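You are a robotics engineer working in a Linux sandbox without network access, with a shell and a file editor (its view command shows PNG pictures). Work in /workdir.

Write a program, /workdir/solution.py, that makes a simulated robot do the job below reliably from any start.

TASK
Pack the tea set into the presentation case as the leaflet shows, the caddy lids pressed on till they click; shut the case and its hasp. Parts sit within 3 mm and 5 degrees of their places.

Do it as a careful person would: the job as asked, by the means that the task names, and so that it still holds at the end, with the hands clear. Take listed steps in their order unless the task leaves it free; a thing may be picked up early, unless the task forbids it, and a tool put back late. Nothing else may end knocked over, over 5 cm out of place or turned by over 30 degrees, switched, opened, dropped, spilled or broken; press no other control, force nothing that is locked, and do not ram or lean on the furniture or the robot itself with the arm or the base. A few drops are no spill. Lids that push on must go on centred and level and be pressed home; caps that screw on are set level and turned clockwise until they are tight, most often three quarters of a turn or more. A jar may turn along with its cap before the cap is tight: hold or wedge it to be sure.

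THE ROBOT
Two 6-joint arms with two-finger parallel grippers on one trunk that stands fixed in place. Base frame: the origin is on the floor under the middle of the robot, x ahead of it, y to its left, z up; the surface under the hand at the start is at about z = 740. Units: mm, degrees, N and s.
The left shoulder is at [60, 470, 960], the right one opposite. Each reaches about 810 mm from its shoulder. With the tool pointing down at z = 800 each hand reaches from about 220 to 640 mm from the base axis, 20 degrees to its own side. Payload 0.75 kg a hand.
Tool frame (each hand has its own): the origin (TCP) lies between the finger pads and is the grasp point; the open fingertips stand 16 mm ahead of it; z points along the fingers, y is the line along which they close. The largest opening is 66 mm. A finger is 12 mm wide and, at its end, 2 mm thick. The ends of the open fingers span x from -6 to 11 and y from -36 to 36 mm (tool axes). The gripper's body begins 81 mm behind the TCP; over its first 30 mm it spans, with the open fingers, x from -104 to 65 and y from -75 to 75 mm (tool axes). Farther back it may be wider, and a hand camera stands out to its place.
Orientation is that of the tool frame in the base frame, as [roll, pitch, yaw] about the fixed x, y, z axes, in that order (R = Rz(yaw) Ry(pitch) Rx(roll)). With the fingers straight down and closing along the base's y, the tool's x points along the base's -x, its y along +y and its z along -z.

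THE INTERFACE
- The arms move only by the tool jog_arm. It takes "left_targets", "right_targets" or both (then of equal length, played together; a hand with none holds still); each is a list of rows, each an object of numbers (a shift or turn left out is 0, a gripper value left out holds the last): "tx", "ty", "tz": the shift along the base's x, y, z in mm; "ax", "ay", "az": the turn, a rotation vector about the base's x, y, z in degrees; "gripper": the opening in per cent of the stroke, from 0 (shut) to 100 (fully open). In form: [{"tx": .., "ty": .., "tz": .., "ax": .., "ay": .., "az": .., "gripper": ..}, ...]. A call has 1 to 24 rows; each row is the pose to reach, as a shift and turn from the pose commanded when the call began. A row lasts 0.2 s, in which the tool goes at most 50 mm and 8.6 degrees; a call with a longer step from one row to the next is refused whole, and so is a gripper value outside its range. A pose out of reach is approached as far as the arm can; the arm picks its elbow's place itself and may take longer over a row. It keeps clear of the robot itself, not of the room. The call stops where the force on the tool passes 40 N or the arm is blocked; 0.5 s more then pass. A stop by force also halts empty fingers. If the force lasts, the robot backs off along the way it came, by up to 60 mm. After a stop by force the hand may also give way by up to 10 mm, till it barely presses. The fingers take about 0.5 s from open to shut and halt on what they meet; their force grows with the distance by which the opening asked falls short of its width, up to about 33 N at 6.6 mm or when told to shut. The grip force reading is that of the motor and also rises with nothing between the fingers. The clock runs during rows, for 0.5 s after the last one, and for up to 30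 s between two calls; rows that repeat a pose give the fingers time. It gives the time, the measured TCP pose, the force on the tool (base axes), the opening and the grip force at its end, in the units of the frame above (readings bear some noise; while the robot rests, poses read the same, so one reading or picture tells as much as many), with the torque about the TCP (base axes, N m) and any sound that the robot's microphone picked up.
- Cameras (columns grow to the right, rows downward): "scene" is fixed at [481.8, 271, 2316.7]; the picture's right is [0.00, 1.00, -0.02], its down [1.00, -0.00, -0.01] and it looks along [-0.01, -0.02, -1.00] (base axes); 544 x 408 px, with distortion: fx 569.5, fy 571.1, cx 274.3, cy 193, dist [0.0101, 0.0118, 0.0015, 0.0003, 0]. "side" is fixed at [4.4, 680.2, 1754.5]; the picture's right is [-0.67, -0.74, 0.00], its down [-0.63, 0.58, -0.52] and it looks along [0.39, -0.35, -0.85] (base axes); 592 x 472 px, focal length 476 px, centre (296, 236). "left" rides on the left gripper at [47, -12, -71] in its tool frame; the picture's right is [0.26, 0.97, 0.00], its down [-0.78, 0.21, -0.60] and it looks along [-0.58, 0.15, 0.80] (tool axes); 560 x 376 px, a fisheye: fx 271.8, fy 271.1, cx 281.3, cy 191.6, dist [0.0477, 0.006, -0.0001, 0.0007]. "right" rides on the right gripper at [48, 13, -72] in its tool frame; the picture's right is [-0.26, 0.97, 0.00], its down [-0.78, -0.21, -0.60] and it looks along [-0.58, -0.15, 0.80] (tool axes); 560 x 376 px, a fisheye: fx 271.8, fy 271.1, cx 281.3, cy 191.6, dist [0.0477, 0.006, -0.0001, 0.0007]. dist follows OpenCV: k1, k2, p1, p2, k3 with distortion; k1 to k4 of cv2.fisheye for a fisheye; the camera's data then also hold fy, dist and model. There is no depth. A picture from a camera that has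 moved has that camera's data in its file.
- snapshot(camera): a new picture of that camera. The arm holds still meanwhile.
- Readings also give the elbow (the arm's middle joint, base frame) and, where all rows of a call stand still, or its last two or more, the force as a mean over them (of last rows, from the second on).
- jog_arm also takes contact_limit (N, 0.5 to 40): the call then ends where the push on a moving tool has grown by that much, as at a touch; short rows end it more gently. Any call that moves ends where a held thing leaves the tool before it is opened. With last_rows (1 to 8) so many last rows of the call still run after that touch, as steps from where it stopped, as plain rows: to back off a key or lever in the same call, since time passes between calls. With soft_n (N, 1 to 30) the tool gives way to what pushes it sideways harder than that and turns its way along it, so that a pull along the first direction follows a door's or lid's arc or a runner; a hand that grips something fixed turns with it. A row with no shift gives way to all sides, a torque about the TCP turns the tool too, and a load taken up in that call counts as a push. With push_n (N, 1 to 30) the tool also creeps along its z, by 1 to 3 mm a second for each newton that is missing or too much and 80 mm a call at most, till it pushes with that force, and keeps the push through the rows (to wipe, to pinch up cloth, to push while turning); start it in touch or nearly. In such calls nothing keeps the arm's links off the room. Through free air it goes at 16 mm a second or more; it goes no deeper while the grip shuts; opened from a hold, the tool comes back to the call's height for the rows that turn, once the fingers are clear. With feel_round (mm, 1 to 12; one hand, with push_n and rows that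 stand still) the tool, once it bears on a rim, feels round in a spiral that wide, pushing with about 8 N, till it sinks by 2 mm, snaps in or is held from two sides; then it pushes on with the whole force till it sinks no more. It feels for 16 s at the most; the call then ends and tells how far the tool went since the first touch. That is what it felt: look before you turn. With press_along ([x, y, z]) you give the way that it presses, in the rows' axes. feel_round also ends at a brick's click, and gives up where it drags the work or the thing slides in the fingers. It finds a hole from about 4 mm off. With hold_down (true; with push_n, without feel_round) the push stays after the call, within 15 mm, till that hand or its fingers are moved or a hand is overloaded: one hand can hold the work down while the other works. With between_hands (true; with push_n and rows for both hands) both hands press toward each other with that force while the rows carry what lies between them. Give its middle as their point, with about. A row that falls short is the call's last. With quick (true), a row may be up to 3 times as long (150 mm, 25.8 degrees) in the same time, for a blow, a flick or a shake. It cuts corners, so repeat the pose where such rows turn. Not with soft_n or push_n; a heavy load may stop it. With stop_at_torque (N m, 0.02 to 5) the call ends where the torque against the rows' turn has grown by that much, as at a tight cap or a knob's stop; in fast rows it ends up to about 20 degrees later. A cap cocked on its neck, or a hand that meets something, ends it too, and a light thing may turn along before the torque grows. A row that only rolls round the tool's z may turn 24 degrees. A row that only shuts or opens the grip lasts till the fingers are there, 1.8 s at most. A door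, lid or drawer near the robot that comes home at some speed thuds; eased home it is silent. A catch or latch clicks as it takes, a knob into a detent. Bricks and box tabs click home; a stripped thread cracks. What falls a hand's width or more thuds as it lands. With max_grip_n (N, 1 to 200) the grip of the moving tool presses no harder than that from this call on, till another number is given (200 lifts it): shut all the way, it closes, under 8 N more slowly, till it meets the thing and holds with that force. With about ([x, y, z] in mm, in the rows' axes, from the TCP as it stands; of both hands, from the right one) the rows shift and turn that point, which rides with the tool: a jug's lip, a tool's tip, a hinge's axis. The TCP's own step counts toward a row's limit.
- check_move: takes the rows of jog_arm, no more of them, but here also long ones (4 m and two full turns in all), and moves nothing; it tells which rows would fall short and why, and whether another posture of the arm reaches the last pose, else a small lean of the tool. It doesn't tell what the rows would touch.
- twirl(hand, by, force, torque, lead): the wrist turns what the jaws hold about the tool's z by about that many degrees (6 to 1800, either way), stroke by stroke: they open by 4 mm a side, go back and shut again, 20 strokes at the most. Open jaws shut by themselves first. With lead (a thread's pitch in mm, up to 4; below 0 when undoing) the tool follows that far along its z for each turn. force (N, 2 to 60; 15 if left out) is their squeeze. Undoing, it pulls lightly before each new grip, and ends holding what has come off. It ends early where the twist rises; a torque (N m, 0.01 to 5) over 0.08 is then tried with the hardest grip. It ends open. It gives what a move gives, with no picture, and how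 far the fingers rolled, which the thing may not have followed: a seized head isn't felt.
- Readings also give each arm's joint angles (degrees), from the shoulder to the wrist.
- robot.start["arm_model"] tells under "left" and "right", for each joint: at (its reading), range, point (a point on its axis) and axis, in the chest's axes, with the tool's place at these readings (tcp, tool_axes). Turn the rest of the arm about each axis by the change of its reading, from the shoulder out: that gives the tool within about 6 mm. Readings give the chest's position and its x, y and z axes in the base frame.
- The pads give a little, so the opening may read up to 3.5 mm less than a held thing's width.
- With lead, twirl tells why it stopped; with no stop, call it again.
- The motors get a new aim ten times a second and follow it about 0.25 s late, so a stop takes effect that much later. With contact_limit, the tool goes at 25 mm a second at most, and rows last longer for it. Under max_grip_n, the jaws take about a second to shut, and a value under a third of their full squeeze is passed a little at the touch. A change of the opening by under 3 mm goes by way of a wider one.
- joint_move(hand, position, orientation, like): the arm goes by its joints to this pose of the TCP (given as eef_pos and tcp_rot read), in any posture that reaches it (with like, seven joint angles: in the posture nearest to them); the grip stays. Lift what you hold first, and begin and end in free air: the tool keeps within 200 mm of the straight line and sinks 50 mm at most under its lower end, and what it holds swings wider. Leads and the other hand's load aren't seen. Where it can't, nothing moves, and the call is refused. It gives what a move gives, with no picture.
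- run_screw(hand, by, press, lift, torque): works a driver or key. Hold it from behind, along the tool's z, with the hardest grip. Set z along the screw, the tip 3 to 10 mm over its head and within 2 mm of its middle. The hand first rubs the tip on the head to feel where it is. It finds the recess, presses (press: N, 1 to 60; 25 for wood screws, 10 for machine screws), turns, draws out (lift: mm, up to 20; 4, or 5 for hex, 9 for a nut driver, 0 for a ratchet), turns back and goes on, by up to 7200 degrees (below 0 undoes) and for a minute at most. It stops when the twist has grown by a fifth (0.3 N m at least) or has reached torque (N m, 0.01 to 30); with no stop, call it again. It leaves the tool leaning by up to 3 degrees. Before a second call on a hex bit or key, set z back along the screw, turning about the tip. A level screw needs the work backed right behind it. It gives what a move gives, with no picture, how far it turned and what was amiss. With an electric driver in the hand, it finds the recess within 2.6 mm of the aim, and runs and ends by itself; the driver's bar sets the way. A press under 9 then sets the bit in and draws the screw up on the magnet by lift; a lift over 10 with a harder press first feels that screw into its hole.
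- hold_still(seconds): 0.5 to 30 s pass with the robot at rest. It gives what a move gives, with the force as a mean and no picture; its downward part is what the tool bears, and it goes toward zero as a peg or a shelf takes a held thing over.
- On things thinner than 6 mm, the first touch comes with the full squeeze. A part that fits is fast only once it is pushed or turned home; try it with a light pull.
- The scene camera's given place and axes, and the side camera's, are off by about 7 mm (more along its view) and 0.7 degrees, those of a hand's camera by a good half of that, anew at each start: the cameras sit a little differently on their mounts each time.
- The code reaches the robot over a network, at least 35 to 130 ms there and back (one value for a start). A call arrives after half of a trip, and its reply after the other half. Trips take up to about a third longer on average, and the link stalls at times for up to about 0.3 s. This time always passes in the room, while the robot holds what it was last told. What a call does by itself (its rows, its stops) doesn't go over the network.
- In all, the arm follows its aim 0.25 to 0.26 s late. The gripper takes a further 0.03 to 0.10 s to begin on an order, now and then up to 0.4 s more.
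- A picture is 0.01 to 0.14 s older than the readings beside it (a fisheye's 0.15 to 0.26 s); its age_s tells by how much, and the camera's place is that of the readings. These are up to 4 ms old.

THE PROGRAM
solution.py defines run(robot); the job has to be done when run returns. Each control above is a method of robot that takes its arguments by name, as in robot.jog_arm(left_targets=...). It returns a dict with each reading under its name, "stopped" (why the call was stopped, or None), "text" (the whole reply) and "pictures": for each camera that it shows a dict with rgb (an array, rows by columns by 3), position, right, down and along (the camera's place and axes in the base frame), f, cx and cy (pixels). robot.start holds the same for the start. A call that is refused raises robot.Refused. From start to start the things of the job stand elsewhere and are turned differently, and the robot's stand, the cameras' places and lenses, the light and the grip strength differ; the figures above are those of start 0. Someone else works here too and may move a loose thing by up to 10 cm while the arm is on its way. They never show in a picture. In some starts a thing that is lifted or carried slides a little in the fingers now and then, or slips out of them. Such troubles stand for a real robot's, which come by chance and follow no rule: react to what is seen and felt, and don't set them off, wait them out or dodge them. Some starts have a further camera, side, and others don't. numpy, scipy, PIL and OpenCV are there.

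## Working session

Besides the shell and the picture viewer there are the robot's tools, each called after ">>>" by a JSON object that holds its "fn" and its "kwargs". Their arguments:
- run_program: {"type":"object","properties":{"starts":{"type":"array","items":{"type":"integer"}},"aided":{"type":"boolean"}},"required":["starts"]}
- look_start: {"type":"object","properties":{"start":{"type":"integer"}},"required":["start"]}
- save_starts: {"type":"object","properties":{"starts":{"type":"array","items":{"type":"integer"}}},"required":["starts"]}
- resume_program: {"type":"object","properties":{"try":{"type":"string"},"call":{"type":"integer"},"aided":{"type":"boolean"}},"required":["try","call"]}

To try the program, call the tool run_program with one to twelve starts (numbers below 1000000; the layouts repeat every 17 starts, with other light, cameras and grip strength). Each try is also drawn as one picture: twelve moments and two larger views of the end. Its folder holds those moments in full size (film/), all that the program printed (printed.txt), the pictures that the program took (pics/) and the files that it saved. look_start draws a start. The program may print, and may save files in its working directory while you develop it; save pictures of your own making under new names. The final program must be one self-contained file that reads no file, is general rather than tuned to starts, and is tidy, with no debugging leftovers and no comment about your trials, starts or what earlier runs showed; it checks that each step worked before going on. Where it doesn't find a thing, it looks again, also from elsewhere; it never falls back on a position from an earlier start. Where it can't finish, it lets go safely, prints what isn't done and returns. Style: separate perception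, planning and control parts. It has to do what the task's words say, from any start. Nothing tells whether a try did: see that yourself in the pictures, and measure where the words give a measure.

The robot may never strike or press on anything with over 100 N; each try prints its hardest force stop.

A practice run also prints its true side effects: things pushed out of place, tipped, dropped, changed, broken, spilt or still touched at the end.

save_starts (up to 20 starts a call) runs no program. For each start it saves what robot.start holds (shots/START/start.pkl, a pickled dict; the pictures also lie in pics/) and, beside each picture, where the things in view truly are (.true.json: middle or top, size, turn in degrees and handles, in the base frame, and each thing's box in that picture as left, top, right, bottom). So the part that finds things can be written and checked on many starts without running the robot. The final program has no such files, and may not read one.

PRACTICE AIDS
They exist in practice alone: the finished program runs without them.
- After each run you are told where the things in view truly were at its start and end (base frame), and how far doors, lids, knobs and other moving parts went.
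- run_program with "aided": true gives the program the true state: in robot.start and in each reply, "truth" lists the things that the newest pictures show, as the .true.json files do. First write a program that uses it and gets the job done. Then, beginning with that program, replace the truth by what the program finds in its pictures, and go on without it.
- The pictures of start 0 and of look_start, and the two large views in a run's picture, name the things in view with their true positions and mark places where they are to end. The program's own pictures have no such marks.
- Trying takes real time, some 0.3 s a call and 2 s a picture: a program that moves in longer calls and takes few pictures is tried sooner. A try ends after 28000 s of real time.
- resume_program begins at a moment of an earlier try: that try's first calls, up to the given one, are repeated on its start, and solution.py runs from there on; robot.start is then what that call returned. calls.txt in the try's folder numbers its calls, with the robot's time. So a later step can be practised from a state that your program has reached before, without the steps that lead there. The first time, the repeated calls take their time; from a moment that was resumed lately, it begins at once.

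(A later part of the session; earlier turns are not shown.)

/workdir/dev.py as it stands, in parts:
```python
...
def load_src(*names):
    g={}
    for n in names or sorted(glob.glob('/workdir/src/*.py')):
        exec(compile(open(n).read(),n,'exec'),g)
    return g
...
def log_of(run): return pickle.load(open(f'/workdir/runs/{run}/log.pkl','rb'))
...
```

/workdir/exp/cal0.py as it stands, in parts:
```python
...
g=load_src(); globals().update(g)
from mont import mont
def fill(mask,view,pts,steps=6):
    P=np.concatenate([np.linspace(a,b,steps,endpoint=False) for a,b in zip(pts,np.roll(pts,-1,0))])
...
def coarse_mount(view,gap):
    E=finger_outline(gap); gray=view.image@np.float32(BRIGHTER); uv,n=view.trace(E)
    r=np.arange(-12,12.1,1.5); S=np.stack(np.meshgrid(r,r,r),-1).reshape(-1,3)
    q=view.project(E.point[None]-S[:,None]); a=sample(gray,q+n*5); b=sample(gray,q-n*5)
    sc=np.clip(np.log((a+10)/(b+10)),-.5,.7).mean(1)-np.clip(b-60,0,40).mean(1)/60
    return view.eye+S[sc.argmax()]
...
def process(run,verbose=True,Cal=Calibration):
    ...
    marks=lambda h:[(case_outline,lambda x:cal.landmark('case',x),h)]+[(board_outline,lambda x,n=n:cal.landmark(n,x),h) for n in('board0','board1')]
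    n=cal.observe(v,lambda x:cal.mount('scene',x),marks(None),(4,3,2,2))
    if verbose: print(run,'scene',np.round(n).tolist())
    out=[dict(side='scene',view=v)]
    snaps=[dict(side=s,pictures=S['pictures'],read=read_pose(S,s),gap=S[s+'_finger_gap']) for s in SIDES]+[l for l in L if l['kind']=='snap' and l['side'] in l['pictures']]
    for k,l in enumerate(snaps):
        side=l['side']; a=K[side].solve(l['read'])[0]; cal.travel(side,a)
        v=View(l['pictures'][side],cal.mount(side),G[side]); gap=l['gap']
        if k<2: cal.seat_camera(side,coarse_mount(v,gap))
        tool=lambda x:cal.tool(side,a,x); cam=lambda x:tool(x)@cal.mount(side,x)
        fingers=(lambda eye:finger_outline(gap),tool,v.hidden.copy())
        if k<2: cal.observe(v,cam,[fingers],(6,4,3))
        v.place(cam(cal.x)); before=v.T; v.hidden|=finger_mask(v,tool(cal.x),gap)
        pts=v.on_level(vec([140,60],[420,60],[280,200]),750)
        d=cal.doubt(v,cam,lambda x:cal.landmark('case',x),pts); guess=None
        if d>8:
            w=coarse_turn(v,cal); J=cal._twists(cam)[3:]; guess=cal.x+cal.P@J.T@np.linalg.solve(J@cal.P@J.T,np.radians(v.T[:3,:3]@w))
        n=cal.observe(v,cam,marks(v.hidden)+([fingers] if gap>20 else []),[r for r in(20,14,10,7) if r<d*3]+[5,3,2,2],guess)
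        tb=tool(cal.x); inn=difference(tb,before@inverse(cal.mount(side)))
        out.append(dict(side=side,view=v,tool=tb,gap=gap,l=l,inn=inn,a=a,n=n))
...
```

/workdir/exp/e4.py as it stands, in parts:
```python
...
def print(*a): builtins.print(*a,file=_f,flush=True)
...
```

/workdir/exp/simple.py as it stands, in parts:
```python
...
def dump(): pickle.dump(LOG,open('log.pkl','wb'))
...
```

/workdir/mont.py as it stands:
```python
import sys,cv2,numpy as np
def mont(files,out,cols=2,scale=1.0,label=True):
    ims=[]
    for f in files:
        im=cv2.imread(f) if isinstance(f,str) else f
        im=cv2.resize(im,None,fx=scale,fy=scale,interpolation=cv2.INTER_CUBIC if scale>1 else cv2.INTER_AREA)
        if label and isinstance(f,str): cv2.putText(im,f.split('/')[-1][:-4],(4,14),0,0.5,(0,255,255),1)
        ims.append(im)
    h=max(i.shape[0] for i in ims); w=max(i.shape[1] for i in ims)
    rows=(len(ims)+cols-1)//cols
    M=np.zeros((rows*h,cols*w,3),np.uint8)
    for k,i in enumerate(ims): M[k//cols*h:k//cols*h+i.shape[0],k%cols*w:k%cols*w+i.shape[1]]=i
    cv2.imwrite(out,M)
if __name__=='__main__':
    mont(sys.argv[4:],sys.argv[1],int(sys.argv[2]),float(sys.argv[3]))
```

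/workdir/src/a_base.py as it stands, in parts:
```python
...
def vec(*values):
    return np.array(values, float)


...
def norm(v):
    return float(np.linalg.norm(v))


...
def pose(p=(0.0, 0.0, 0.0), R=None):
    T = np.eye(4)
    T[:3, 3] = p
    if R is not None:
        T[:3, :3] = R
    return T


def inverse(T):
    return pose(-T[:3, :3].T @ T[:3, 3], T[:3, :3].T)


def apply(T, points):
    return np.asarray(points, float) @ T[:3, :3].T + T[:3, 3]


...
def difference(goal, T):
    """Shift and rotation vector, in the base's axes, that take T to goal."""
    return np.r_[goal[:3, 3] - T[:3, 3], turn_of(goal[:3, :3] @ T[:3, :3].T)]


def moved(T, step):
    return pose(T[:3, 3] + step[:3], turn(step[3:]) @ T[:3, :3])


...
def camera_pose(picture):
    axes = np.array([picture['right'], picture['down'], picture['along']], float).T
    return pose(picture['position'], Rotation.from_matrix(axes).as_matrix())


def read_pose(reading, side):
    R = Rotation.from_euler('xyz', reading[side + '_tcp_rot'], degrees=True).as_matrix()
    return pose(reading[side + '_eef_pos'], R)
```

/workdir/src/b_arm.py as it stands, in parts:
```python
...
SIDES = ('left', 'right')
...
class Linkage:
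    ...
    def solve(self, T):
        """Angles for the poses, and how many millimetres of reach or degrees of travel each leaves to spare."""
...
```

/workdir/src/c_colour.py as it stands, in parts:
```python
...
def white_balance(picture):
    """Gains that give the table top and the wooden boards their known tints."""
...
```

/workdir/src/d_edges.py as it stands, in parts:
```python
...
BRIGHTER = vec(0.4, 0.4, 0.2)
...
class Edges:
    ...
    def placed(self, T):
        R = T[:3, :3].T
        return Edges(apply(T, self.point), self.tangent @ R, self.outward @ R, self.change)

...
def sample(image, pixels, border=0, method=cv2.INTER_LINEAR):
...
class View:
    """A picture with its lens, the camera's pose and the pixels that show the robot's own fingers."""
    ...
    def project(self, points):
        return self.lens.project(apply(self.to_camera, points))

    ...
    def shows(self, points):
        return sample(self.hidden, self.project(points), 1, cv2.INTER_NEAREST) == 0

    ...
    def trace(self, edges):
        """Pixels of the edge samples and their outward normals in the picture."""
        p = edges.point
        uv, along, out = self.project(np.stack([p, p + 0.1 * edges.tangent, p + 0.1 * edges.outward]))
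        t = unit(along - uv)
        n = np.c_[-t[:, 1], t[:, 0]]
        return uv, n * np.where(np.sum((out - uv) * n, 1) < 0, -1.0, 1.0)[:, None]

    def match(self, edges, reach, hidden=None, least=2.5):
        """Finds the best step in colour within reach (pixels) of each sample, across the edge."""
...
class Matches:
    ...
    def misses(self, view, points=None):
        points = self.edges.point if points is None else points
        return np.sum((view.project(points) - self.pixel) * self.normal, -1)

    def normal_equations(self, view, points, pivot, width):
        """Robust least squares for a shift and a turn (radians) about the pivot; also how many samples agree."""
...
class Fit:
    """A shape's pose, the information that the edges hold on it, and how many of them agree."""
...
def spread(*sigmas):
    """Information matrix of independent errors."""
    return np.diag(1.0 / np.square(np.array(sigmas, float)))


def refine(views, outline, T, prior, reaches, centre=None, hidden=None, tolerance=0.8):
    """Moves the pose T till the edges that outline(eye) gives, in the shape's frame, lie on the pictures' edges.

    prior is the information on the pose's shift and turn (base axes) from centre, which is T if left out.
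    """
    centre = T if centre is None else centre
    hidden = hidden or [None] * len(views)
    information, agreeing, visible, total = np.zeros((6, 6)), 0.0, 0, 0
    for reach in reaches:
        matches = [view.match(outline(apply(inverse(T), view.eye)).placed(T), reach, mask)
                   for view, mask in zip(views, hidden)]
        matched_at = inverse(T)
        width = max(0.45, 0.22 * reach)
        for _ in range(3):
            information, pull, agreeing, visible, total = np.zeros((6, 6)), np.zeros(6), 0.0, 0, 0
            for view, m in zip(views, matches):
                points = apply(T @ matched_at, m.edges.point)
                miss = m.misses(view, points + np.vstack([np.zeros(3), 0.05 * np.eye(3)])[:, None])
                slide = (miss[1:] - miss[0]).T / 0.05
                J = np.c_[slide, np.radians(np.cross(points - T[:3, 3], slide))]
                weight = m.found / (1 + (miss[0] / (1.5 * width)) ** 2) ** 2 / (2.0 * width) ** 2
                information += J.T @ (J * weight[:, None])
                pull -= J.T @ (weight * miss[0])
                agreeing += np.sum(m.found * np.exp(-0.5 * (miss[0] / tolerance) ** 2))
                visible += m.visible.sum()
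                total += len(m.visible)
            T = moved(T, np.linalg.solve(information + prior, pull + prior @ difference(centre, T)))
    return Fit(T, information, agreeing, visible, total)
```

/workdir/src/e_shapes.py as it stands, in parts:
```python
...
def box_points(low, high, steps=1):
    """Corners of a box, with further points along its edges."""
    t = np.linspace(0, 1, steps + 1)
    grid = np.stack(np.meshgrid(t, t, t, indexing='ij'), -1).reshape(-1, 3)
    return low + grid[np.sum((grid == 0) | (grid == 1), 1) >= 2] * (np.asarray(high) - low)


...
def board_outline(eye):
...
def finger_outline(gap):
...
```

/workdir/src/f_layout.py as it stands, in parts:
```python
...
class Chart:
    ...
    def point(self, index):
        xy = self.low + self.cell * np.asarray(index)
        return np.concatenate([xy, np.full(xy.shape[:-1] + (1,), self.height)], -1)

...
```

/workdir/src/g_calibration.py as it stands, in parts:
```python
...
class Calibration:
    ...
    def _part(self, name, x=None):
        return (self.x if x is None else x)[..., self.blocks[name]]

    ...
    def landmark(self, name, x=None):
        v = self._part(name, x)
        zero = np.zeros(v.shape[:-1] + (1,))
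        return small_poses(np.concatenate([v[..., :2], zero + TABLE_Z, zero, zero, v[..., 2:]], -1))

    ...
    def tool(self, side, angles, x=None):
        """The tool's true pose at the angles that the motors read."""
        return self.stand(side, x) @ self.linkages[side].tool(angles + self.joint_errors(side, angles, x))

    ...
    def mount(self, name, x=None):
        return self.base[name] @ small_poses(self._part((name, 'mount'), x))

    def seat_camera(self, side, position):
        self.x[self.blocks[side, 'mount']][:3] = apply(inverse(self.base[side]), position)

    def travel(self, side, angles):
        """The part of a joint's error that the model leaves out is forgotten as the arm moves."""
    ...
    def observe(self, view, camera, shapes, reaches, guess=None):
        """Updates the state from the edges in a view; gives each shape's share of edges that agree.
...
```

View /workdir/v/a.png

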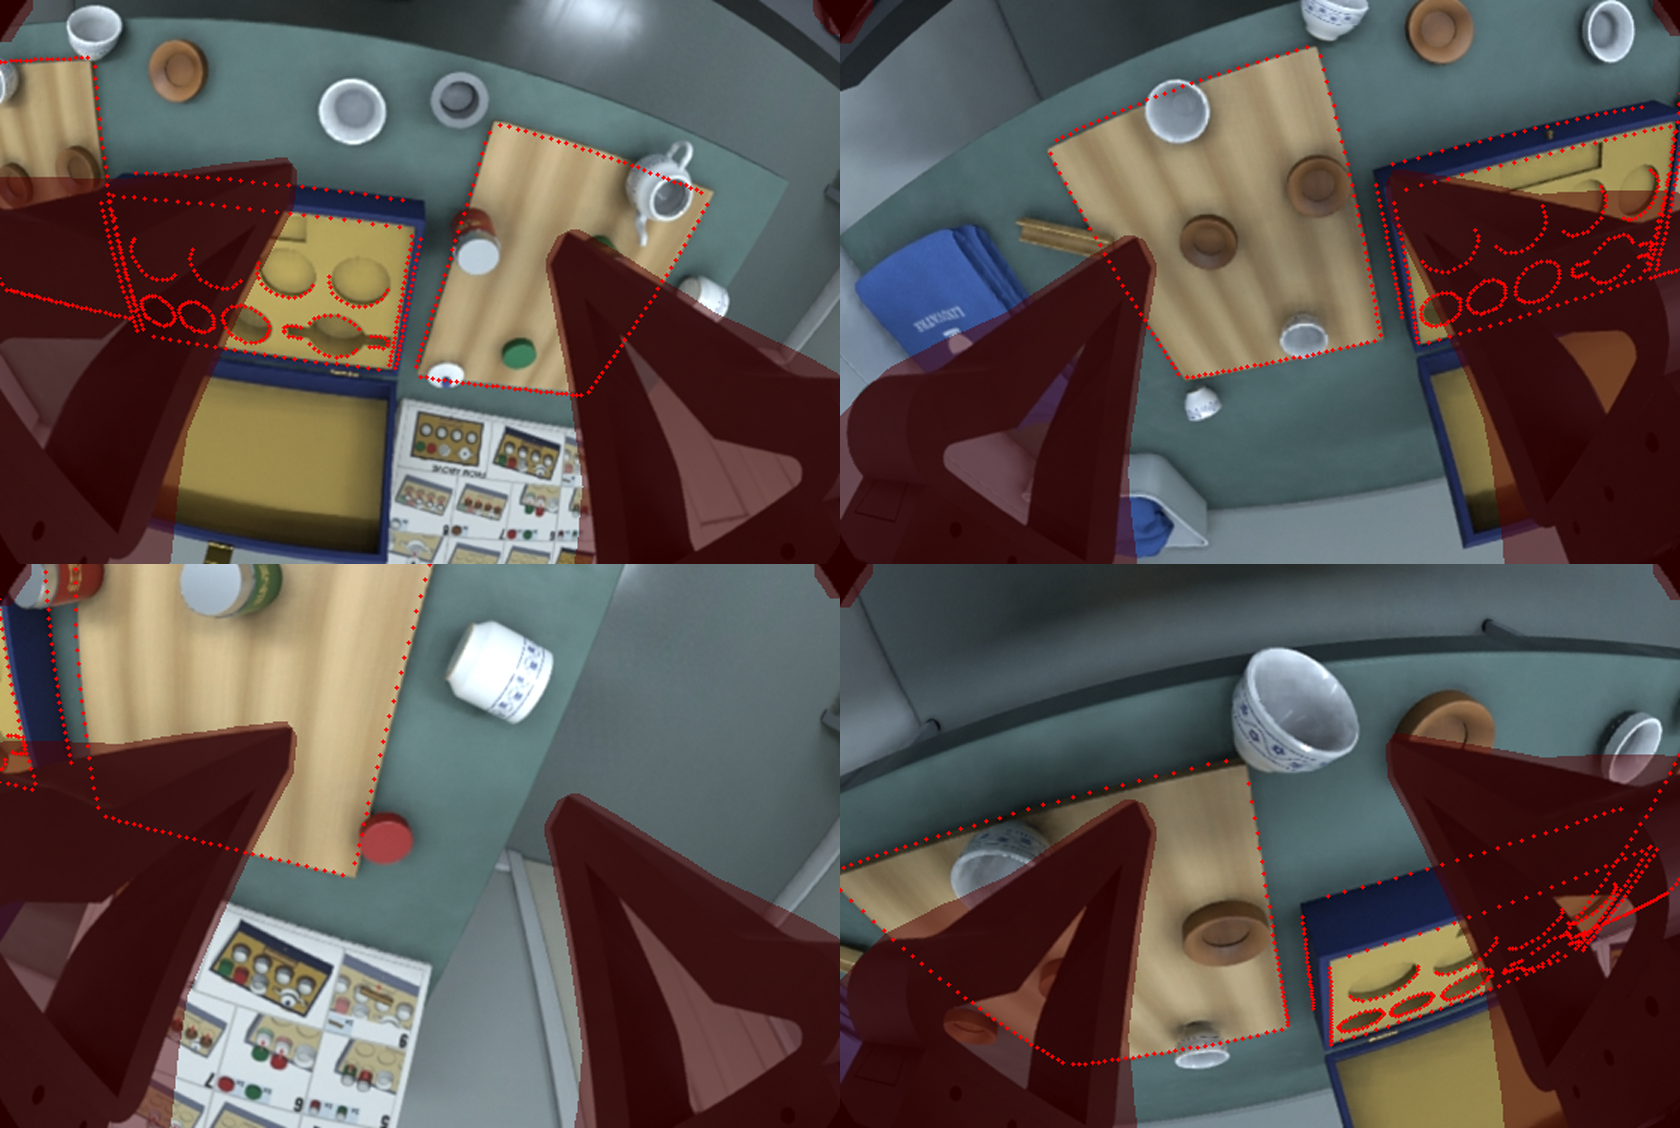

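```bash
cd /workdir; cat > /tmp/a.py <<'E'
from cal0 import *
import cProfile,pstats
allo={}
for run in sorted(glob.glob('runs/00[45]*')):
    run=run[5:]
    if run=='005_start8':
        pr=cProfile.Profile(); pr.enable()
    cal,out=process(run,False)
    if run=='005_start8': pr.disable()
    o=[x for x in out[1:] if x['n'][0][1]+x['n'][1][1]+x['n'][2][1]>80]
    inn=np.array([x['inn'] for x in o[4:]]); ag=[sum(a for a,b in x['n'][:3])/sum(b for a,b in x['n'][:3]) for x in o]
    c=[t for t in log_of(run)[0]['truth'] if 'case' in t['name']][0]; T=cal.landmark('case')
    print(run,'rms',np.sqrt(np.mean(inn**2,0)),'max',abs(inn).max(0),'agree %.2f %.2f'%(np.mean(ag),np.min(ag)),'case',apply(inverse(T),c['centre'])[:2])
    print('    ',*[np.r_[cal._part((s,'joints')),cal._part((s,'sag')),cal._part((s,'stand'))[2]] for s in SIDES])
    allo[run]=(cal,out)
pstats.Stats(pr).sort_stats('tottime').print_stats(12)
E
./py /tmp/a.py | tr -s ' ' | cut -c1-200
```

```text
004_start10 rms [1.14 0.43 0.6 0.06 0.07 0.09] max [3.93 1.2 2.17 0.12 0.17 0.21] agree 0.86 0.71 case [ 4.4 -8.68]
 [ 0.46 0.51 -0.56 0.47 0.31 1.41 0.01 -0.03 -0. -0.1 0.19] [ 0.37 0.54 -0.52 -0.2 -1.66 2.34 0.11 -0.06 0.01 -0.07 1.21]
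004_start13 rms [1.57 0.85 0.33 0.1 0.1 0.08] max [4.16 1.95 0.6 0.25 0.23 0.16] agree 0.85 0.65 case [1.76 6.13]
 [ 1.03 -1.03 0.67 -2.93 2.33 1.92 -0. -0. -0. -0.1 -3.64] [-1.62 -0.65 0.13 4.76 3.07 -1.43 0.16 -0.06 0. -0.12 -1.64]
004_start14 rms [0.59 0.31 0.4 0.05 0.05 0.08] max [1.4 0.85 1.2 0.15 0.09 0.11] agree 0.88 0.68 case [ 1.85 -6.98]
 [ 0.19 0.23 -0.23 0.33 0.13 -1.97 0.11 -0.01 -0. 0.01 1.64] [ 1.46 0.49 -0.55 -3.24 -1.11 5.44 -0.02 -0.03 -0. -0.01 0.33]
004_start3 rms [0.66 0.43 0.52 0.07 0.06 0.06] max [1.66 1.03 1.83 0.17 0.14 0.12] agree 0.85 0.66 case [ 1.68 -8.42]
 [ 0.54 -0.16 0.19 -0.78 -1.04 -3.93 0.07 -0.07 -0.01 0.02 0.54] [ 0.09 0.25 -0.62 0.33 -1.03 -0.58 0.12 -0.09 -0. -0.01 1.37]
004_start4 rms [1.13 0.66 0.62 0.06 0.08 0.15] max [3.9 1.9 2.18 0.13 0.19 0.52] agree 0.84 0.51 case [-2.8 -3.71]
 [-0.11 0.12 -0.3 -0.07 -0.2 2.75 0.26 -0.06 0.01 -0.07 1.58] [ 0.02 0.17 -0.25 -0.82 1.1 2.9 0.15 -0.09 0. -0.12 1.15]
004_start9 rms [0.83 0.49 0.26 0.06 0.08 0.09] max [2.77 0.88 0.66 0.11 0.22 0.21] agree 0.86 0.65 case [2.33 1.59]
 [ 0.16 0.24 -0.12 1.05 2.47 -2.92 0.09 -0.03 0. 0.03 0.85] [-0.07 0.52 -0.87 0.58 2.49 1.66 0.04 -0.06 0.01 0.02 0.52]
005_start0 rms [0.81 0.67 0.25 0.16 0.11 0.08] max [1.85 1.34 0.6 0.33 0.23 0.21] agree 0.78 0.41 case [-5.81 -0.24]
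 [ 0.06 -0.4 0.14 -1.67 -2.75 1.13 0.08 0.1 -0. 0.01 -0.37] [-0.56 0.19 -0.19 0.13 0.22 -0.27 -0.08 0.08 0.05 -0.24 2.31]
005_start16 rms [1.2 0.78 0.84 0.09 0.12 0.12] max [4.15 2.29 1.87 0.18 0.33 0.25] agree 0.76 0.49 case [ 1.56 -10.52]
 [-0.99 -0. 0.76 1.53 -2.41 -2.3 0.18 -0.29 -0.01 0.03 3.7 ] [ 1.14 0.42 0.19 -3.79 0.85 2.57 -0.14 -0.09 0. 0.19 10.77]
005_start4 rms [0.56 0.43 0.43 0.05 0.07 0.06] max [1.27 1.11 1.08 0.16 0.2 0.15] agree 0.86 0.73 case [-2.41 -4.66]
 [ 0.01 0.51 -0.15 -0.18 -0.19 2.74 0.02 -0.26 0. -0.24 1.83] [-0.05 0.47 -0.23 -0.84 1.11 2.79 -0.05 -0.32 0. -0.17 1.06]
005_start5 rms [0.56 0.54 0.7 0.1 0.08 0.08] max [1.45 0.99 1.78 0.31 0.15 0.16] agree 0.86 0.68 case [-1.51 -3.63]
 [ 0.62 0.62 -0.36 -1.3 0.18 -1.43 -0.25 -0.03 0. 0.1 1.44] [ 0.1 0.07 -0.15 -0.39 -0.26 -1.73 0.01 -0.07 0.02 -0.14 1.6 ]
005_start7 rms [0.77 0.54 0.37 0.09 0.06 0.05] max [1.83 1.1 1.13 0.21 0.14 0.1 ] agree 0.75 0.31 case [-1.16 -7.4 ]
 [ 0.3 0.43 -0.18 1.04 1.3 -0.07 -0.24 -0.05 0.03 0.06 1.36] [ 0.47 -0.13 0. -0.32 -0.72 -2.01 0.12 -0.19 0.02 -0.24 1.01]
005_start8 rms [1.24 0.71 0.39 0.05 0.07 0.11] max [3.84 2.23 0.81 0.14 0.16 0.25] agree 0.71 0.26 case [ 3.65 -1.28]
 [-1.09 0.44 0.21 4.1 -0.93 3.28 -0.05 -0.27 0.02 -0.01 3.95] [-0.2 0.92 -0.68 0.96 -0.63 3.4 -0.2 -0.07 -0. 0.07 2.49]
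 2445022 function calls (2444998 primitive calls) in 12.068 seconds

 Ordered by: internal time
 List reduced from 323 to 12 due to restriction <12>

 ncalls tottime percall cumtime percall filename:lineno(function)
 248 1.726 0.007 1.726 0.007 {matchTemplate}
 36614 1.145 0.000 1.145 0.000 {method 'reduce' of 'numpy.ufunc' objects}
 4040 0.629 0.000 1.316 0.000 /workdir/src/a_base.py:131(project)
 20304 0.598 0.000 0.598 0.000 {method 'astype' of 'numpy.ndarray' objects}
 970 0.466 0.000 1.647 0.002 /workdir/src/d_edges.py:102(match)
 1948 0.371 0.000 0.371 0.000 {remap}
 1 0.328 0.328 0.328 0.328 {built-in method _pickle.load}
 42 0.306 0.007 0.909 0.022 /workdir/src/c_colour.py:33(tint_cells)
 9349 0.295 0.000 0.300 0.000 /workdir/src/a_base.py:79(apply)
 4446 0.267 0.000 0.267 0.000 /workdir/src/a_base.py:119(_bend)
```

```bash
cd /workdir; cat > /tmp/a.py <<'E'
from cal0 import *
allo={}
for run in sorted(glob.glob('runs/005*')):
    run=run[5:]
    cal,out=process(run,False); res={}
    for o in out[1:]:
        v=o['view']
        for n in('board0','board1'):
            T=cal.landmark(n); E=board_outline(apply(inverse(T),v.eye)); m=v.match(E.placed(T),4)
            p=E.placed(T); px=np.sum((v.project(p.point+p.outward)-v.project(p.point))*m.normal,1); r=-m.misses(v)/px
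            for k in range(4):
                ok=m.found[k*30:k*30+30]&(px[k*30:k*30+30]>0.8)
                if ok.sum()>10: res.setdefault((n[-1],k,bool(E.point[k*30,2])),[]).append(np.median(r[k*30:k*30+30][ok]))
    print(run,{k:(round(float(np.median(x)),1),len(x)) for k,x in sorted(res.items())})
    pickle.dump((cal.x,cal.blocks,cal.base,[dict(side=o['side'],T=o['view'].T,tool=o.get('tool'),gap=o.get('gap'),target=o.get('l',{}).get('target'),pic=o['l']['pictures'][o['side']] if 'l' in o else [l['pictures']['scene'] for l in log_of(run) if l['kind']=='snap' and 'scene' in l['pictures']][0]) for o in out]),open(f'exp/cal_{run}.pkl','wb'))
process('005_start16')
E
./py /tmp/a.py | tr -s ' ' | cut -c1-330 | sed 's/True/T/g;s/False/F/g' | grep -v '^l'
```

```text
005_start0 {('0', 0, T): (-0.2, 2), ('0', 1, F): (0.3, 2), ('0', 1, T): (0.5, 1), ('0', 2, T): (-2.0, 7), ('1', 0, T): (-0.4, 3), ('1', 1, T): (-1.5, 3), ('1', 2, F): (-0.1, 2), ('1', 2, T): (-0.2, 3), ('1', 3, T): (1.3, 7)}
005_start16 {('0', 0, T): (-1.2, 1), ('0', 1, F): (0.4, 4), ('0', 1, T): (-0.9, 2), ('0', 2, F): (1.8, 4), ('0', 2, T): (1.5, 2), ('0', 3, T): (-0.8, 3), ('1', 0, T): (-0.1, 2), ('1', 1, F): (-0.0, 1), ('1', 3, T): (0.2, 9)}
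005_start4 {('0', 0, T): (0.5, 1), ('0', 1, F): (-0.6, 5), ('0', 1, T): (-1.0, 2), ('0', 2, F): (1.7, 4), ('0', 2, T): (1.3, 3), ('0', 3, F): (-1.0, 1), ('0', 3, T): (-1.5, 2), ('1', 0, T): (-0.2, 3), ('1', 1, F): (0.1, 6), ('1', 1, T): (-0.6, 2), ('1', 2, F): (-0.1, 1), ('1', 2, T): (-0.
005_start5 {('0', 1, F): (0.9, 2), ('0', 2, T): (-0.0, 4), ('1', 0, T): (-0.3, 7), ('1', 1, F): (-0.2, 2), ('1', 1, T): (0.3, 4), ('1', 2, T): (-0.2, 6), ('1', 3, F): (0.9, 2), ('1', 3, T): (0.9, 4)}
005_start7 {('0', 0, T): (0.1, 1), ('0', 1, F): (0.5, 3), ('0', 2, F): (1.2, 2), ('0', 2, T): (1.3, 3), ('0', 3, T): (-1.5, 2), ('1', 0, T): (0.2, 1), ('1', 1, F): (-0.5, 2), ('1', 2, T): (-0.1, 5), ('1', 3, F): (0.0, 2), ('1', 3, T): (0.1, 6)}
005_start8 {('0', 0, T): (-0.7, 3), ('0', 1, F): (-0.3, 1), ('0', 2, F): (-0.5, 3), ('0', 2, T): (-1.0, 6), ('0', 3, T): (1.0, 4), ('1', 0, T): (-0.1, 3), ('1', 1, F): (0.1, 2), ('1', 3, F): (-0.0, 4), ('1', 3, T): (0.0, 6)}
005_start16 scene [[339.0, 353.0], [104.0, 120.0], [90.0, 120.0]]
r 36.1 [[96, 141], [13, 15], [73, 81], [86, 104]] [-3.2 -1.8 8.1 -4.1 -0.3 -0.6] [ 396. -352. 1059.]
r 4.5 [[0, 1], [0, 0], [54, 63], [88, 104]] [-0.4 -0.2 1.2 0.3 0.1 -0.2] [ 348. -555. 965.]
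r 3.6 [[0, 0], [0, 0], [43, 48], [81, 104]] [-2.1 -2.3 1.8 -0.1 0. -0.1] [ 473. -555. 958.]
r 2.8 [[3, 70], [0, 0], [67, 71], [86, 104]] [-0.2 -0.4 -0.2 -0.1 -0. 0.1] [ 399. -429. 1008.]
r 2.9 [[342, 353], [30, 38], [65, 81], [88, 104]] [ 1.2 2.3 -0.6 -0.1 -0. 0.1] [ 329. -277. 1040.]
r 2.9 [[85, 153], [0, 0], [61, 66], [77, 104]] [-0.7 -1.2 -0. -0.2 0.2 -0. ] [ 447. -407. 1013.]
r 2.8 [[13, 13], [0, 0], [57, 65], [87, 104]] [-0.6 -0. 0.4 0. -0.1 -0. ] [ 397. -478. 942.]
r 5.3 [[0, 0], [0, 0], [23, 27], [82, 104]] [-0.4 0.7 0.7 0.1 -0.1 -0.3] [ 401. -628. 836.]
r 5.2 [[0, 0], [0, 0], [23, 34], [81, 104]] [-0. -0.2 0.1 0.1 -0.1 -0.3] [ 387. -618. 838.]
r 4.8 [[0, 0], [0, 0], [65, 89], [88, 104]] [-4.2 1. 1.9 -0. -0.3 -0.1] [ 276. -531. 843.]
r 4.6 [[0, 0], [0, 0], [27, 28], [78, 104]] [ 0.2 -1.3 1. -0.1 -0.1 -0.1] [ 520. -568. 848.]
r 4.5 [[0, 0], [0, 0], [39, 44], [87, 104]] [ 0.1 -0.9 0.6 -0. -0.1 -0.1] [ 501. -561. 849.]
r 4.2 [[0, 0], [0, 0], [42, 55], [86, 104]] [ 0.3 -0.9 -0.1 -0.1 -0.1 -0.1] [ 403. -515. 836.]
r 4.1 [[0, 0], [0, 0], [39, 60], [86, 104]] [-0.1 -1. -0.2 -0. 0. -0.2] [ 380. -510. 845.]
r 4.5 [[4, 28], [0, 0], [22, 48], [78, 104]] [-1.3 0.4 -1. -0. 0.3 0.1] [ 501. -424. 848.]
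('left', 'joints') [-0.99 -0. 0.76 1.53 -2.41 -2.3 ]
('left', 'sag') [ 0.18 -0.29 -0.01 0.03]
('left', 'stand') [-0.08 -1.66 3.7 0.04 -0.06 -0. ]
('left', 'slack') [ 0.08 -0.09 0. -0.01 0.03 0. ]
('left', 'mount') [ 1.77 0.7 -2.06 -0.23 -0.39 0.09]
('right', 'joints') [ 1.14 0.42 0.19 -3.79 0.85 2.57]
('right', 'sag') [-0.14 -0.09 0. 0.19]
('right', 'stand') [ 0.01 1.63 10.77 -0.16 -0.07 0. ]
('right', 'slack') [ 0.02 0.04 0.1 0. 0.09 -0.01]
('right', 'mount') [-3.95 4.66 7.86 -0.09 0.71 -0.74]
('scene', 'mount') [-2.74 -0.89 2.28 -0.1 0.13 0.46]
case [ 652.79 -156.48 -178.76]
board0 [466.34 193.05 2.1 ]
board1 [ 441. -488.25 -4.53]
[651.0, -146.0, 762.0]
```

```bash
cd /workdir; ./py - <<'E'
s=open('/workdir/src/d_edges.py').read()
i=s.index('def refine(')
s=s[:i]+'''def refine(sights, T, prior, reaches, centre=None):
    """Moves a shape's pose T till its edges lie on those in the pictures.

    sights are (view, outline); outline(eye) gives the edges that show from the eye, both in the shape's frame.
    prior is the information on the pose's shift and turn (base axes) from centre, which is T if left out.
    """
    centre = T if centre is None else centre
    units = np.r_[np.ones(3), np.radians(np.ones(3))]
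    for reach in reaches:
        width = max(0.45, 0.22 * reach)
        shapes = [outline(apply(inverse(T), view.eye)) for view, outline in sights]
        found = [view.match(edges.placed(T), reach) for (view, _), edges in zip(sights, shapes)]
        for _ in range(2):
            sums = [matches.normal_equations(view, apply(T, edges.point), T[:3, 3], width)
                    for (view, _), edges, matches in zip(sights, shapes, found)]
            information, pull, agreeing = (sum(terms) for terms in zip(*sums))
            information, pull = information * np.outer(units, units), pull * units
            T = moved(T, np.linalg.solve(information + prior, pull + prior @ difference(centre, T)))
    return Fit(T, information, agreeing, sum(m.visible.sum() for m in found), sum(map(len, shapes)))
'''
open('/workdir/src/d_edges.py','w').write(s)
E
cat > exp/mount0.py <<'E'
from dev import *
g=load_src(); globals().update(g)
def seat(views,gaps):
    r=np.arange(-12,12.1,1.5); S=np.stack(np.meshgrid(r,r,r),-1).reshape(-1,3); sc=0
    for view,gap in zip(views,gaps):
        E=finger_outline(gap)[::2]; gray=view.image@np.float32(BRIGHTER); uv,n=view.trace(E)
        q=view.project(E.point[None]+S[:,None]); a=sample(gray,q+n*4); b=sample(gray,q-n*4)
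        sc=sc+np.clip(np.log((a+10)/(b+10)),-.5,.7).mean(1)-np.clip(b-60,0,40).mean(1)/60
    fits=[]
    for k in range(4):
        s=S[sc.argmax()]; sc[np.linalg.norm(S-s,axis=1)<4]=-np.inf
        fits.append(refine([(v,lambda eye,gap=gap:finger_outline(gap)) for v,gap in zip(views,gaps)],pose(s),spread(4,4,4,.05,.05,.05),(6,4,3,2),pose()))
    return sorted(fits,key=lambda f:-f.agreeing)
if __name__=='__main__':
  for run in sorted(glob.glob('runs/00[45]*')):
    L=log_of(run[5:]); S=L[0]
    for side in SIDES:
        base=inverse(read_pose(S,side))@camera_pose(S['pictures'][side]); G=white_balance(S['pictures'][side])
        sn=[l for l in L if l['kind']=='snap' and side in l['pictures'] and l['gap']>20]
        if len(sn)<3: continue
        V=[View(S['pictures'][side],base,G)]+[View(l['pictures'][side],base,G) for l in sn[:6]]; gaps=[S[side+'_finger_gap']]+[l['gap'] for l in sn[:6]]
        o=[]
        for idx in([0],[1,2],[0,1,2,3],[4,5,6]):
            f=seat([V[i] for i in idx if i<len(V)],[gaps[i] for i in idx if i<len(V)]); o+=[np.round(-f[0].T[:3,3],1),'%.2f'%f[0].support]
        print(run[5:],side[0],*o)
E
./py exp/mount0.py | tr -s ' '
```

```text
004_start10 l [-3.1 1.5 -0.9] 0.95 [-3.1 1.5 -0.8] 0.91 [-3.2 1.5 -0.8] 0.91 [-3.2 1.5 -0.7] 0.89
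004_start10 r [ 5.8 -5.2 2.8] 0.77 [ 5.8 -5.2 2.8] 0.76 [ 5.8 -5.3 2.5] 0.82 [ 5.6 -5.3 2.6] 0.79
004_start13 l [-4.6 -1.4 3.2] 0.90 [-4.6 -1.3 3.1] 0.91 [-4.6 -1.3 3.1] 0.93 [-4.5 -1.4 2.7] 0.82
004_start13 r [-1.6 -3.4 7.4] 0.91 [-1.6 -3.5 7.4] 0.93 [-1.6 -3.5 7.4] 0.92 [-1.6 -3.4 7.5] 0.84
004_start14 l [ 3.8 -1.2 0.8] 0.76 [ 3.8 -1.2 0.6] 0.75 [ 3.9 -1.2 0.4] 0.82 [ 3.9 -1.3 -0.1] 0.77
004_start14 r [ 1.1 -3.3 -5.1] 0.93 [ 1.1 -3.3 -5. ] 0.91 [ 1.1 -3.2 -5. ] 0.91 [ 1. -3.3 -4.8] 0.90
004_start3 l [-1.1 1.5 -2.6] 0.99 [-1. 1.6 -2.8] 0.95 [-1. 1.6 -2.7] 0.95 [-1. 1.6 -2.7] 0.92
004_start3 r [ 2.9 -0.4 0.5] 0.86 [ 2.9 -0.4 0.5] 0.85 [ 2.9 -0.3 0.7] 0.89 [ 3. -0.3 0.6] 0.82
004_start4 l [-4.2 0.1 2.5] 0.85 [-4.2 0.1 2.5] 0.91 [-4.2 0.1 2.6] 0.88 [-4.2 0.1 2.7] 0.91
004_start4 r [ 2.1 -2.2 -3.3] 0.90 [ 2.1 -2.2 -3.4] 0.89 [ 2.1 -2.2 -3.4] 0.91 [ 2.2 -2.2 -3.6] 0.87
004_start9 l [ 1.3 4. -1.7] 0.90 [ 1.4 4. -1.9] 0.91 [ 1.4 4.1 -2. ] 0.91 [ 1.5 4. -2.3] 0.84
004_start9 r [-3.2 -0.9 0.6] 0.88 [-3.2 -1. 0.5] 0.88 [-3.1 -1. 0.4] 0.90 [-3.1 -0.9 0.2] 0.81
005_start0 l [ 7.7 -7.9 -9.4] 0.92 [ 7.7 -7.9 -9.3] 0.98 [ 7.7 -7.9 -9.3] 0.97 [ 7.7 -8. -9.4] 0.96
005_start0 r [ 3.8 -1. -6.2] 0.90 [ 3.7 -1.1 -6.3] 0.98 [ 3.8 -1.1 -6.3] 0.94 [ 3.8 -1.1 -6.3] 0.95
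005_start16 l [ 0.6 0.9 -2.2] 0.92 [ 0.7 0.9 -2.2] 0.94 [ 0.7 0.9 -2.2] 0.93 [ 0.7 0.9 -2.2] 0.91
005_start16 r [-4.8 -1.7 -5.2] 0.78 [-4.8 -1.7 -5.2] 0.98 [-4.8 -1.7 -5.2] 0.90 [-4.8 -1.7 -5.2] 0.89
005_start4 l [-4.2 0.1 2.5] 0.85 [-4.2 0.1 2.5] 0.98 [-4.2 0.1 2.5] 0.91 [-4.2 0.1 2.5] 0.94
005_start4 r [ 2.1 -2.2 -3.3] 0.90 [ 2.1 -2.2 -3.4] 0.96 [ 2.1 -2.2 -3.4] 0.94 [ 2.1 -2.2 -3.4] 0.92
005_start5 l [-4.3 -1.1 5.3] 0.83 [-4.3 -1.1 5.2] 0.88 [-4.3 -1. 5.3] 0.90 [-4.3 -1. 5.4] 0.94
005_start5 r [ 3.1 1.8 -0.5] 0.91 [ 3.1 1.8 -0.4] 0.97 [ 3.1 1.8 -0.4] 0.94 [ 3.1 1.8 -0.4] 0.88
005_start7 l [ 0.5 -4.6 -1.4] 0.86 [ 0.5 -4.5 -1.6] 0.88 [ 0.6 -4.5 -1.8] 0.89 [ 0.6 -4.5 -1.8] 0.78
005_start7 r [ 1.9 2. -3.4] 0.97 [ 1.9 2. -3.4] 0.98 [ 1.9 2. -3.4] 0.97 [ 1.9 2. -3.4] 0.95
005_start8 l [-0.6 3.8 0.4] 0.88 [-0.6 3.8 0.4] 0.92 [-0.5 3.8 0.4] 0.91 [-0.6 3.8 0.5] 0.89
005_start8 r [-0.1 0.2 -0.2] 0.97 [-0.1 0.2 -0.3] 0.97 [-0.1 0.2 -0.3] 0.94 [-0.1 0.2 -0.3] 0.91
```

```bash
cd /workdir; ./py - <<'E'
s=open('/workdir/exp/cal0.py').read()
s=s.replace("if k<2: cal.seat_camera(side,coarse_mount(v,gap))","if k<2: cal.seat_camera(side,v.eye-seat([v],[gap])[0].T[:3,3])").replace("from mont import mont","from mont import mont\nfrom mount0 import seat").replace("[fingers],(6,4,3))","[fingers],(2,2))")
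open('/workdir/exp/cal0.py','w').write(s)
E
cat > exp/cal1.py <<'E'
from cal0 import *
for run in sorted(glob.glob('runs/00[45]*')):
    run=run[5:]
    cal,out=process(run,False); L=log_of(run)
    G={c:white_balance(L[0]['pictures'][c]) for c in SIDES}; rec=[]
    marks=lambda h:[(case_outline,lambda x:cal.landmark('case',x),h)]+[(board_outline,lambda x,n=n:cal.landmark(n,x),h) for n in('board0','board1')]
    x0,P0=cal.x.copy(),cal.P.copy(); inn=[]
    for o in out[1:]:
        side,a,v=o['side'],o['a'],o['view']; cal.x,cal.P=x0.copy(),P0.copy(); cal.travel(side,a+100); b=cal.tool(side,a)
        cal.observe(v,lambda x:cal.tool(side,a,x)@cal.mount(side,x),marks(v.hidden),(5,3,2)); inn.append(difference(cal.tool(side,a),b))
        rec.append(dict(side=side,T=v.T,tool=cal.tool(side,a),gap=o['gap'],target=o['l'].get('target'),pic=o['l']['pictures'][side],G=G[side],hidden=v.hidden))
    cal.x=x0
    print(run,np.sqrt(np.mean(np.square(inn),0)),[cal._part((s,'stand'))[2] for s in SIDES])
    pickle.dump(dict(views=rec,marks={n:cal.landmark(n) for n in('case','board0','board1')},truth=L[0]['truth'],scene=(out[0]['view'].raw,cal.mount('scene'))),open(f'exp/cal_{run}.pkl','wb'))
E
./py exp/cal1.py | sed 's/np.float64//g' | cut -c1-150
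cat >> dev.py <<'E'
def cal_of(g,run):
    D=pickle.load(open(f'/workdir/exp/cal_{run}.pkl','rb'))
    for r in D['views']:
        r['view']=g['View'](r['pic'],r['T'],r['G']); r['view'].hidden=r['hidden']
    return D
def gaze(g,v,p,half,n=240,up=(0,0,1)):
    "pinhole crop looking at p; returns image and projector"
    z=g['unit'](p-v.eye); x=np.cross(z,up); x=g['unit'](x if np.linalg.norm(x)>.05 else np.cross(z,[1,0,0])); y=np.cross(z,x); d=np.linalg.norm(p-v.eye)
    s=(np.arange(n)+.5)/n*2*half-half; P=p+s[None,:,None]*x+s[:,None,None]*y
    uv=v.project(P).astype(np.float32); im=cv2.remap(np.ascontiguousarray(v.raw[...,::-1]),uv[...,0],uv[...,1],cv2.INTER_CUBIC)
    def pr(Q):
        q=Q-v.eye; q=q*(d/(q@z))[...,None]; return np.stack([(q@x+half)/2/half*n-.5,(q@y+half)/2/half*n-.5],-1)
    return im,pr
E
cat > /tmp/a.py <<'E'
from dev import *
g=load_src(); globals().update(g)
from mont import mont
rows={}
for run in sorted(glob.glob('runs/005*')):
    D=cal_of(g,run[5:])
    for t in D['truth']:
        if 'case' in t['name']: continue
        p=vec(*t['centre'])
        for r in D['views']:
            v=r['view']; d=norm(p-v.eye); el=math.degrees(math.asin((v.eye[2]-p[2])/d))
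            if d<230 and v.shows(p+box_points(vec(-24,-24,-10),vec(24,24,15))).mean()>.85:
                rows.setdefault(t['name'],[]).append((abs(el-(0 if t['tilt']<50 else 90))+d*.15,t['tilt']>50,gaze(g,v,p,62 if t['name']=='teapot' else 45,200)[0]))
ims=[]
for k,l in rows.items():
    a=sorted([x for x in l if not x[1]],key=lambda x:x[0]); b=sorted([x for x in l if x[1]],key=lambda x:x[0])[:3]
    sel=(a[:6-len(b)//2]+a[len(a)//2:len(a)//2+1]+a[-2:-1]+b+[(0,0,np.zeros((200,200,3),np.uint8))]*10)[:10]; ims+=[x[2] for x in sel]; print(k,len(l))
mont(ims,'v/a.png',10,1)
E
./py /tmp/a.py
```

```text
004_start10 [0.23 0.24 0.2  0.04 0.03 0.05] [(0.20284345193961878), (1.1935701922072095)]
004_start13 [0.4  0.27 0.31 0.05 0.04 0.04] [(-3.626644396702551), (-1.7113772032518793)]
004_start14 [0.29 0.19 0.2  0.04 0.05 0.05] [(1.6573722719330723), (0.30149255521900115)]
004_start3 [0.25 0.25 0.28 0.04 0.03 0.03] [(0.5984295545692202), (1.323622774745818)]
004_start4 [0.29 0.28 0.25 0.04 0.06 0.05] [(1.6201566297903396), (1.2106493551027426)]
004_start9 [0.24 0.28 0.22 0.04 0.04 0.05] [(0.958948852542501), (0.5371863370340781)]
005_start0 [0.29 0.45 0.27 0.08 0.04 0.07] [(-0.43481321540153517), (2.30487891984786)]
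005_start16 [0.37 0.45 0.44 0.07 0.07 0.08] [(3.5826531505692754), (3.4272484400363723)]
005_start4 [0.36 0.34 0.38 0.05 0.07 0.04] [(1.8322510711776494), (1.0760804096342815)]
005_start5 [0.38 0.39 0.49 0.06 0.08 0.05] [(1.382751249343956), (1.5609358410092669)]
005_start7 [0.33 0.49 0.29 0.07 0.06 0.04] [(1.3885036059452378), (1.0164329021429508)]
005_start8 [0.33 0.27 0.24 0.04 0.07 0.05] [(4.158388762291574), (2.458051469455705)]
teapot 13
teapot lid 10
pitcher 16
red caddy 12
bamboo saucer 45
flowered cup 61
infuser 7
tea sieve 12
green caddy 8
```

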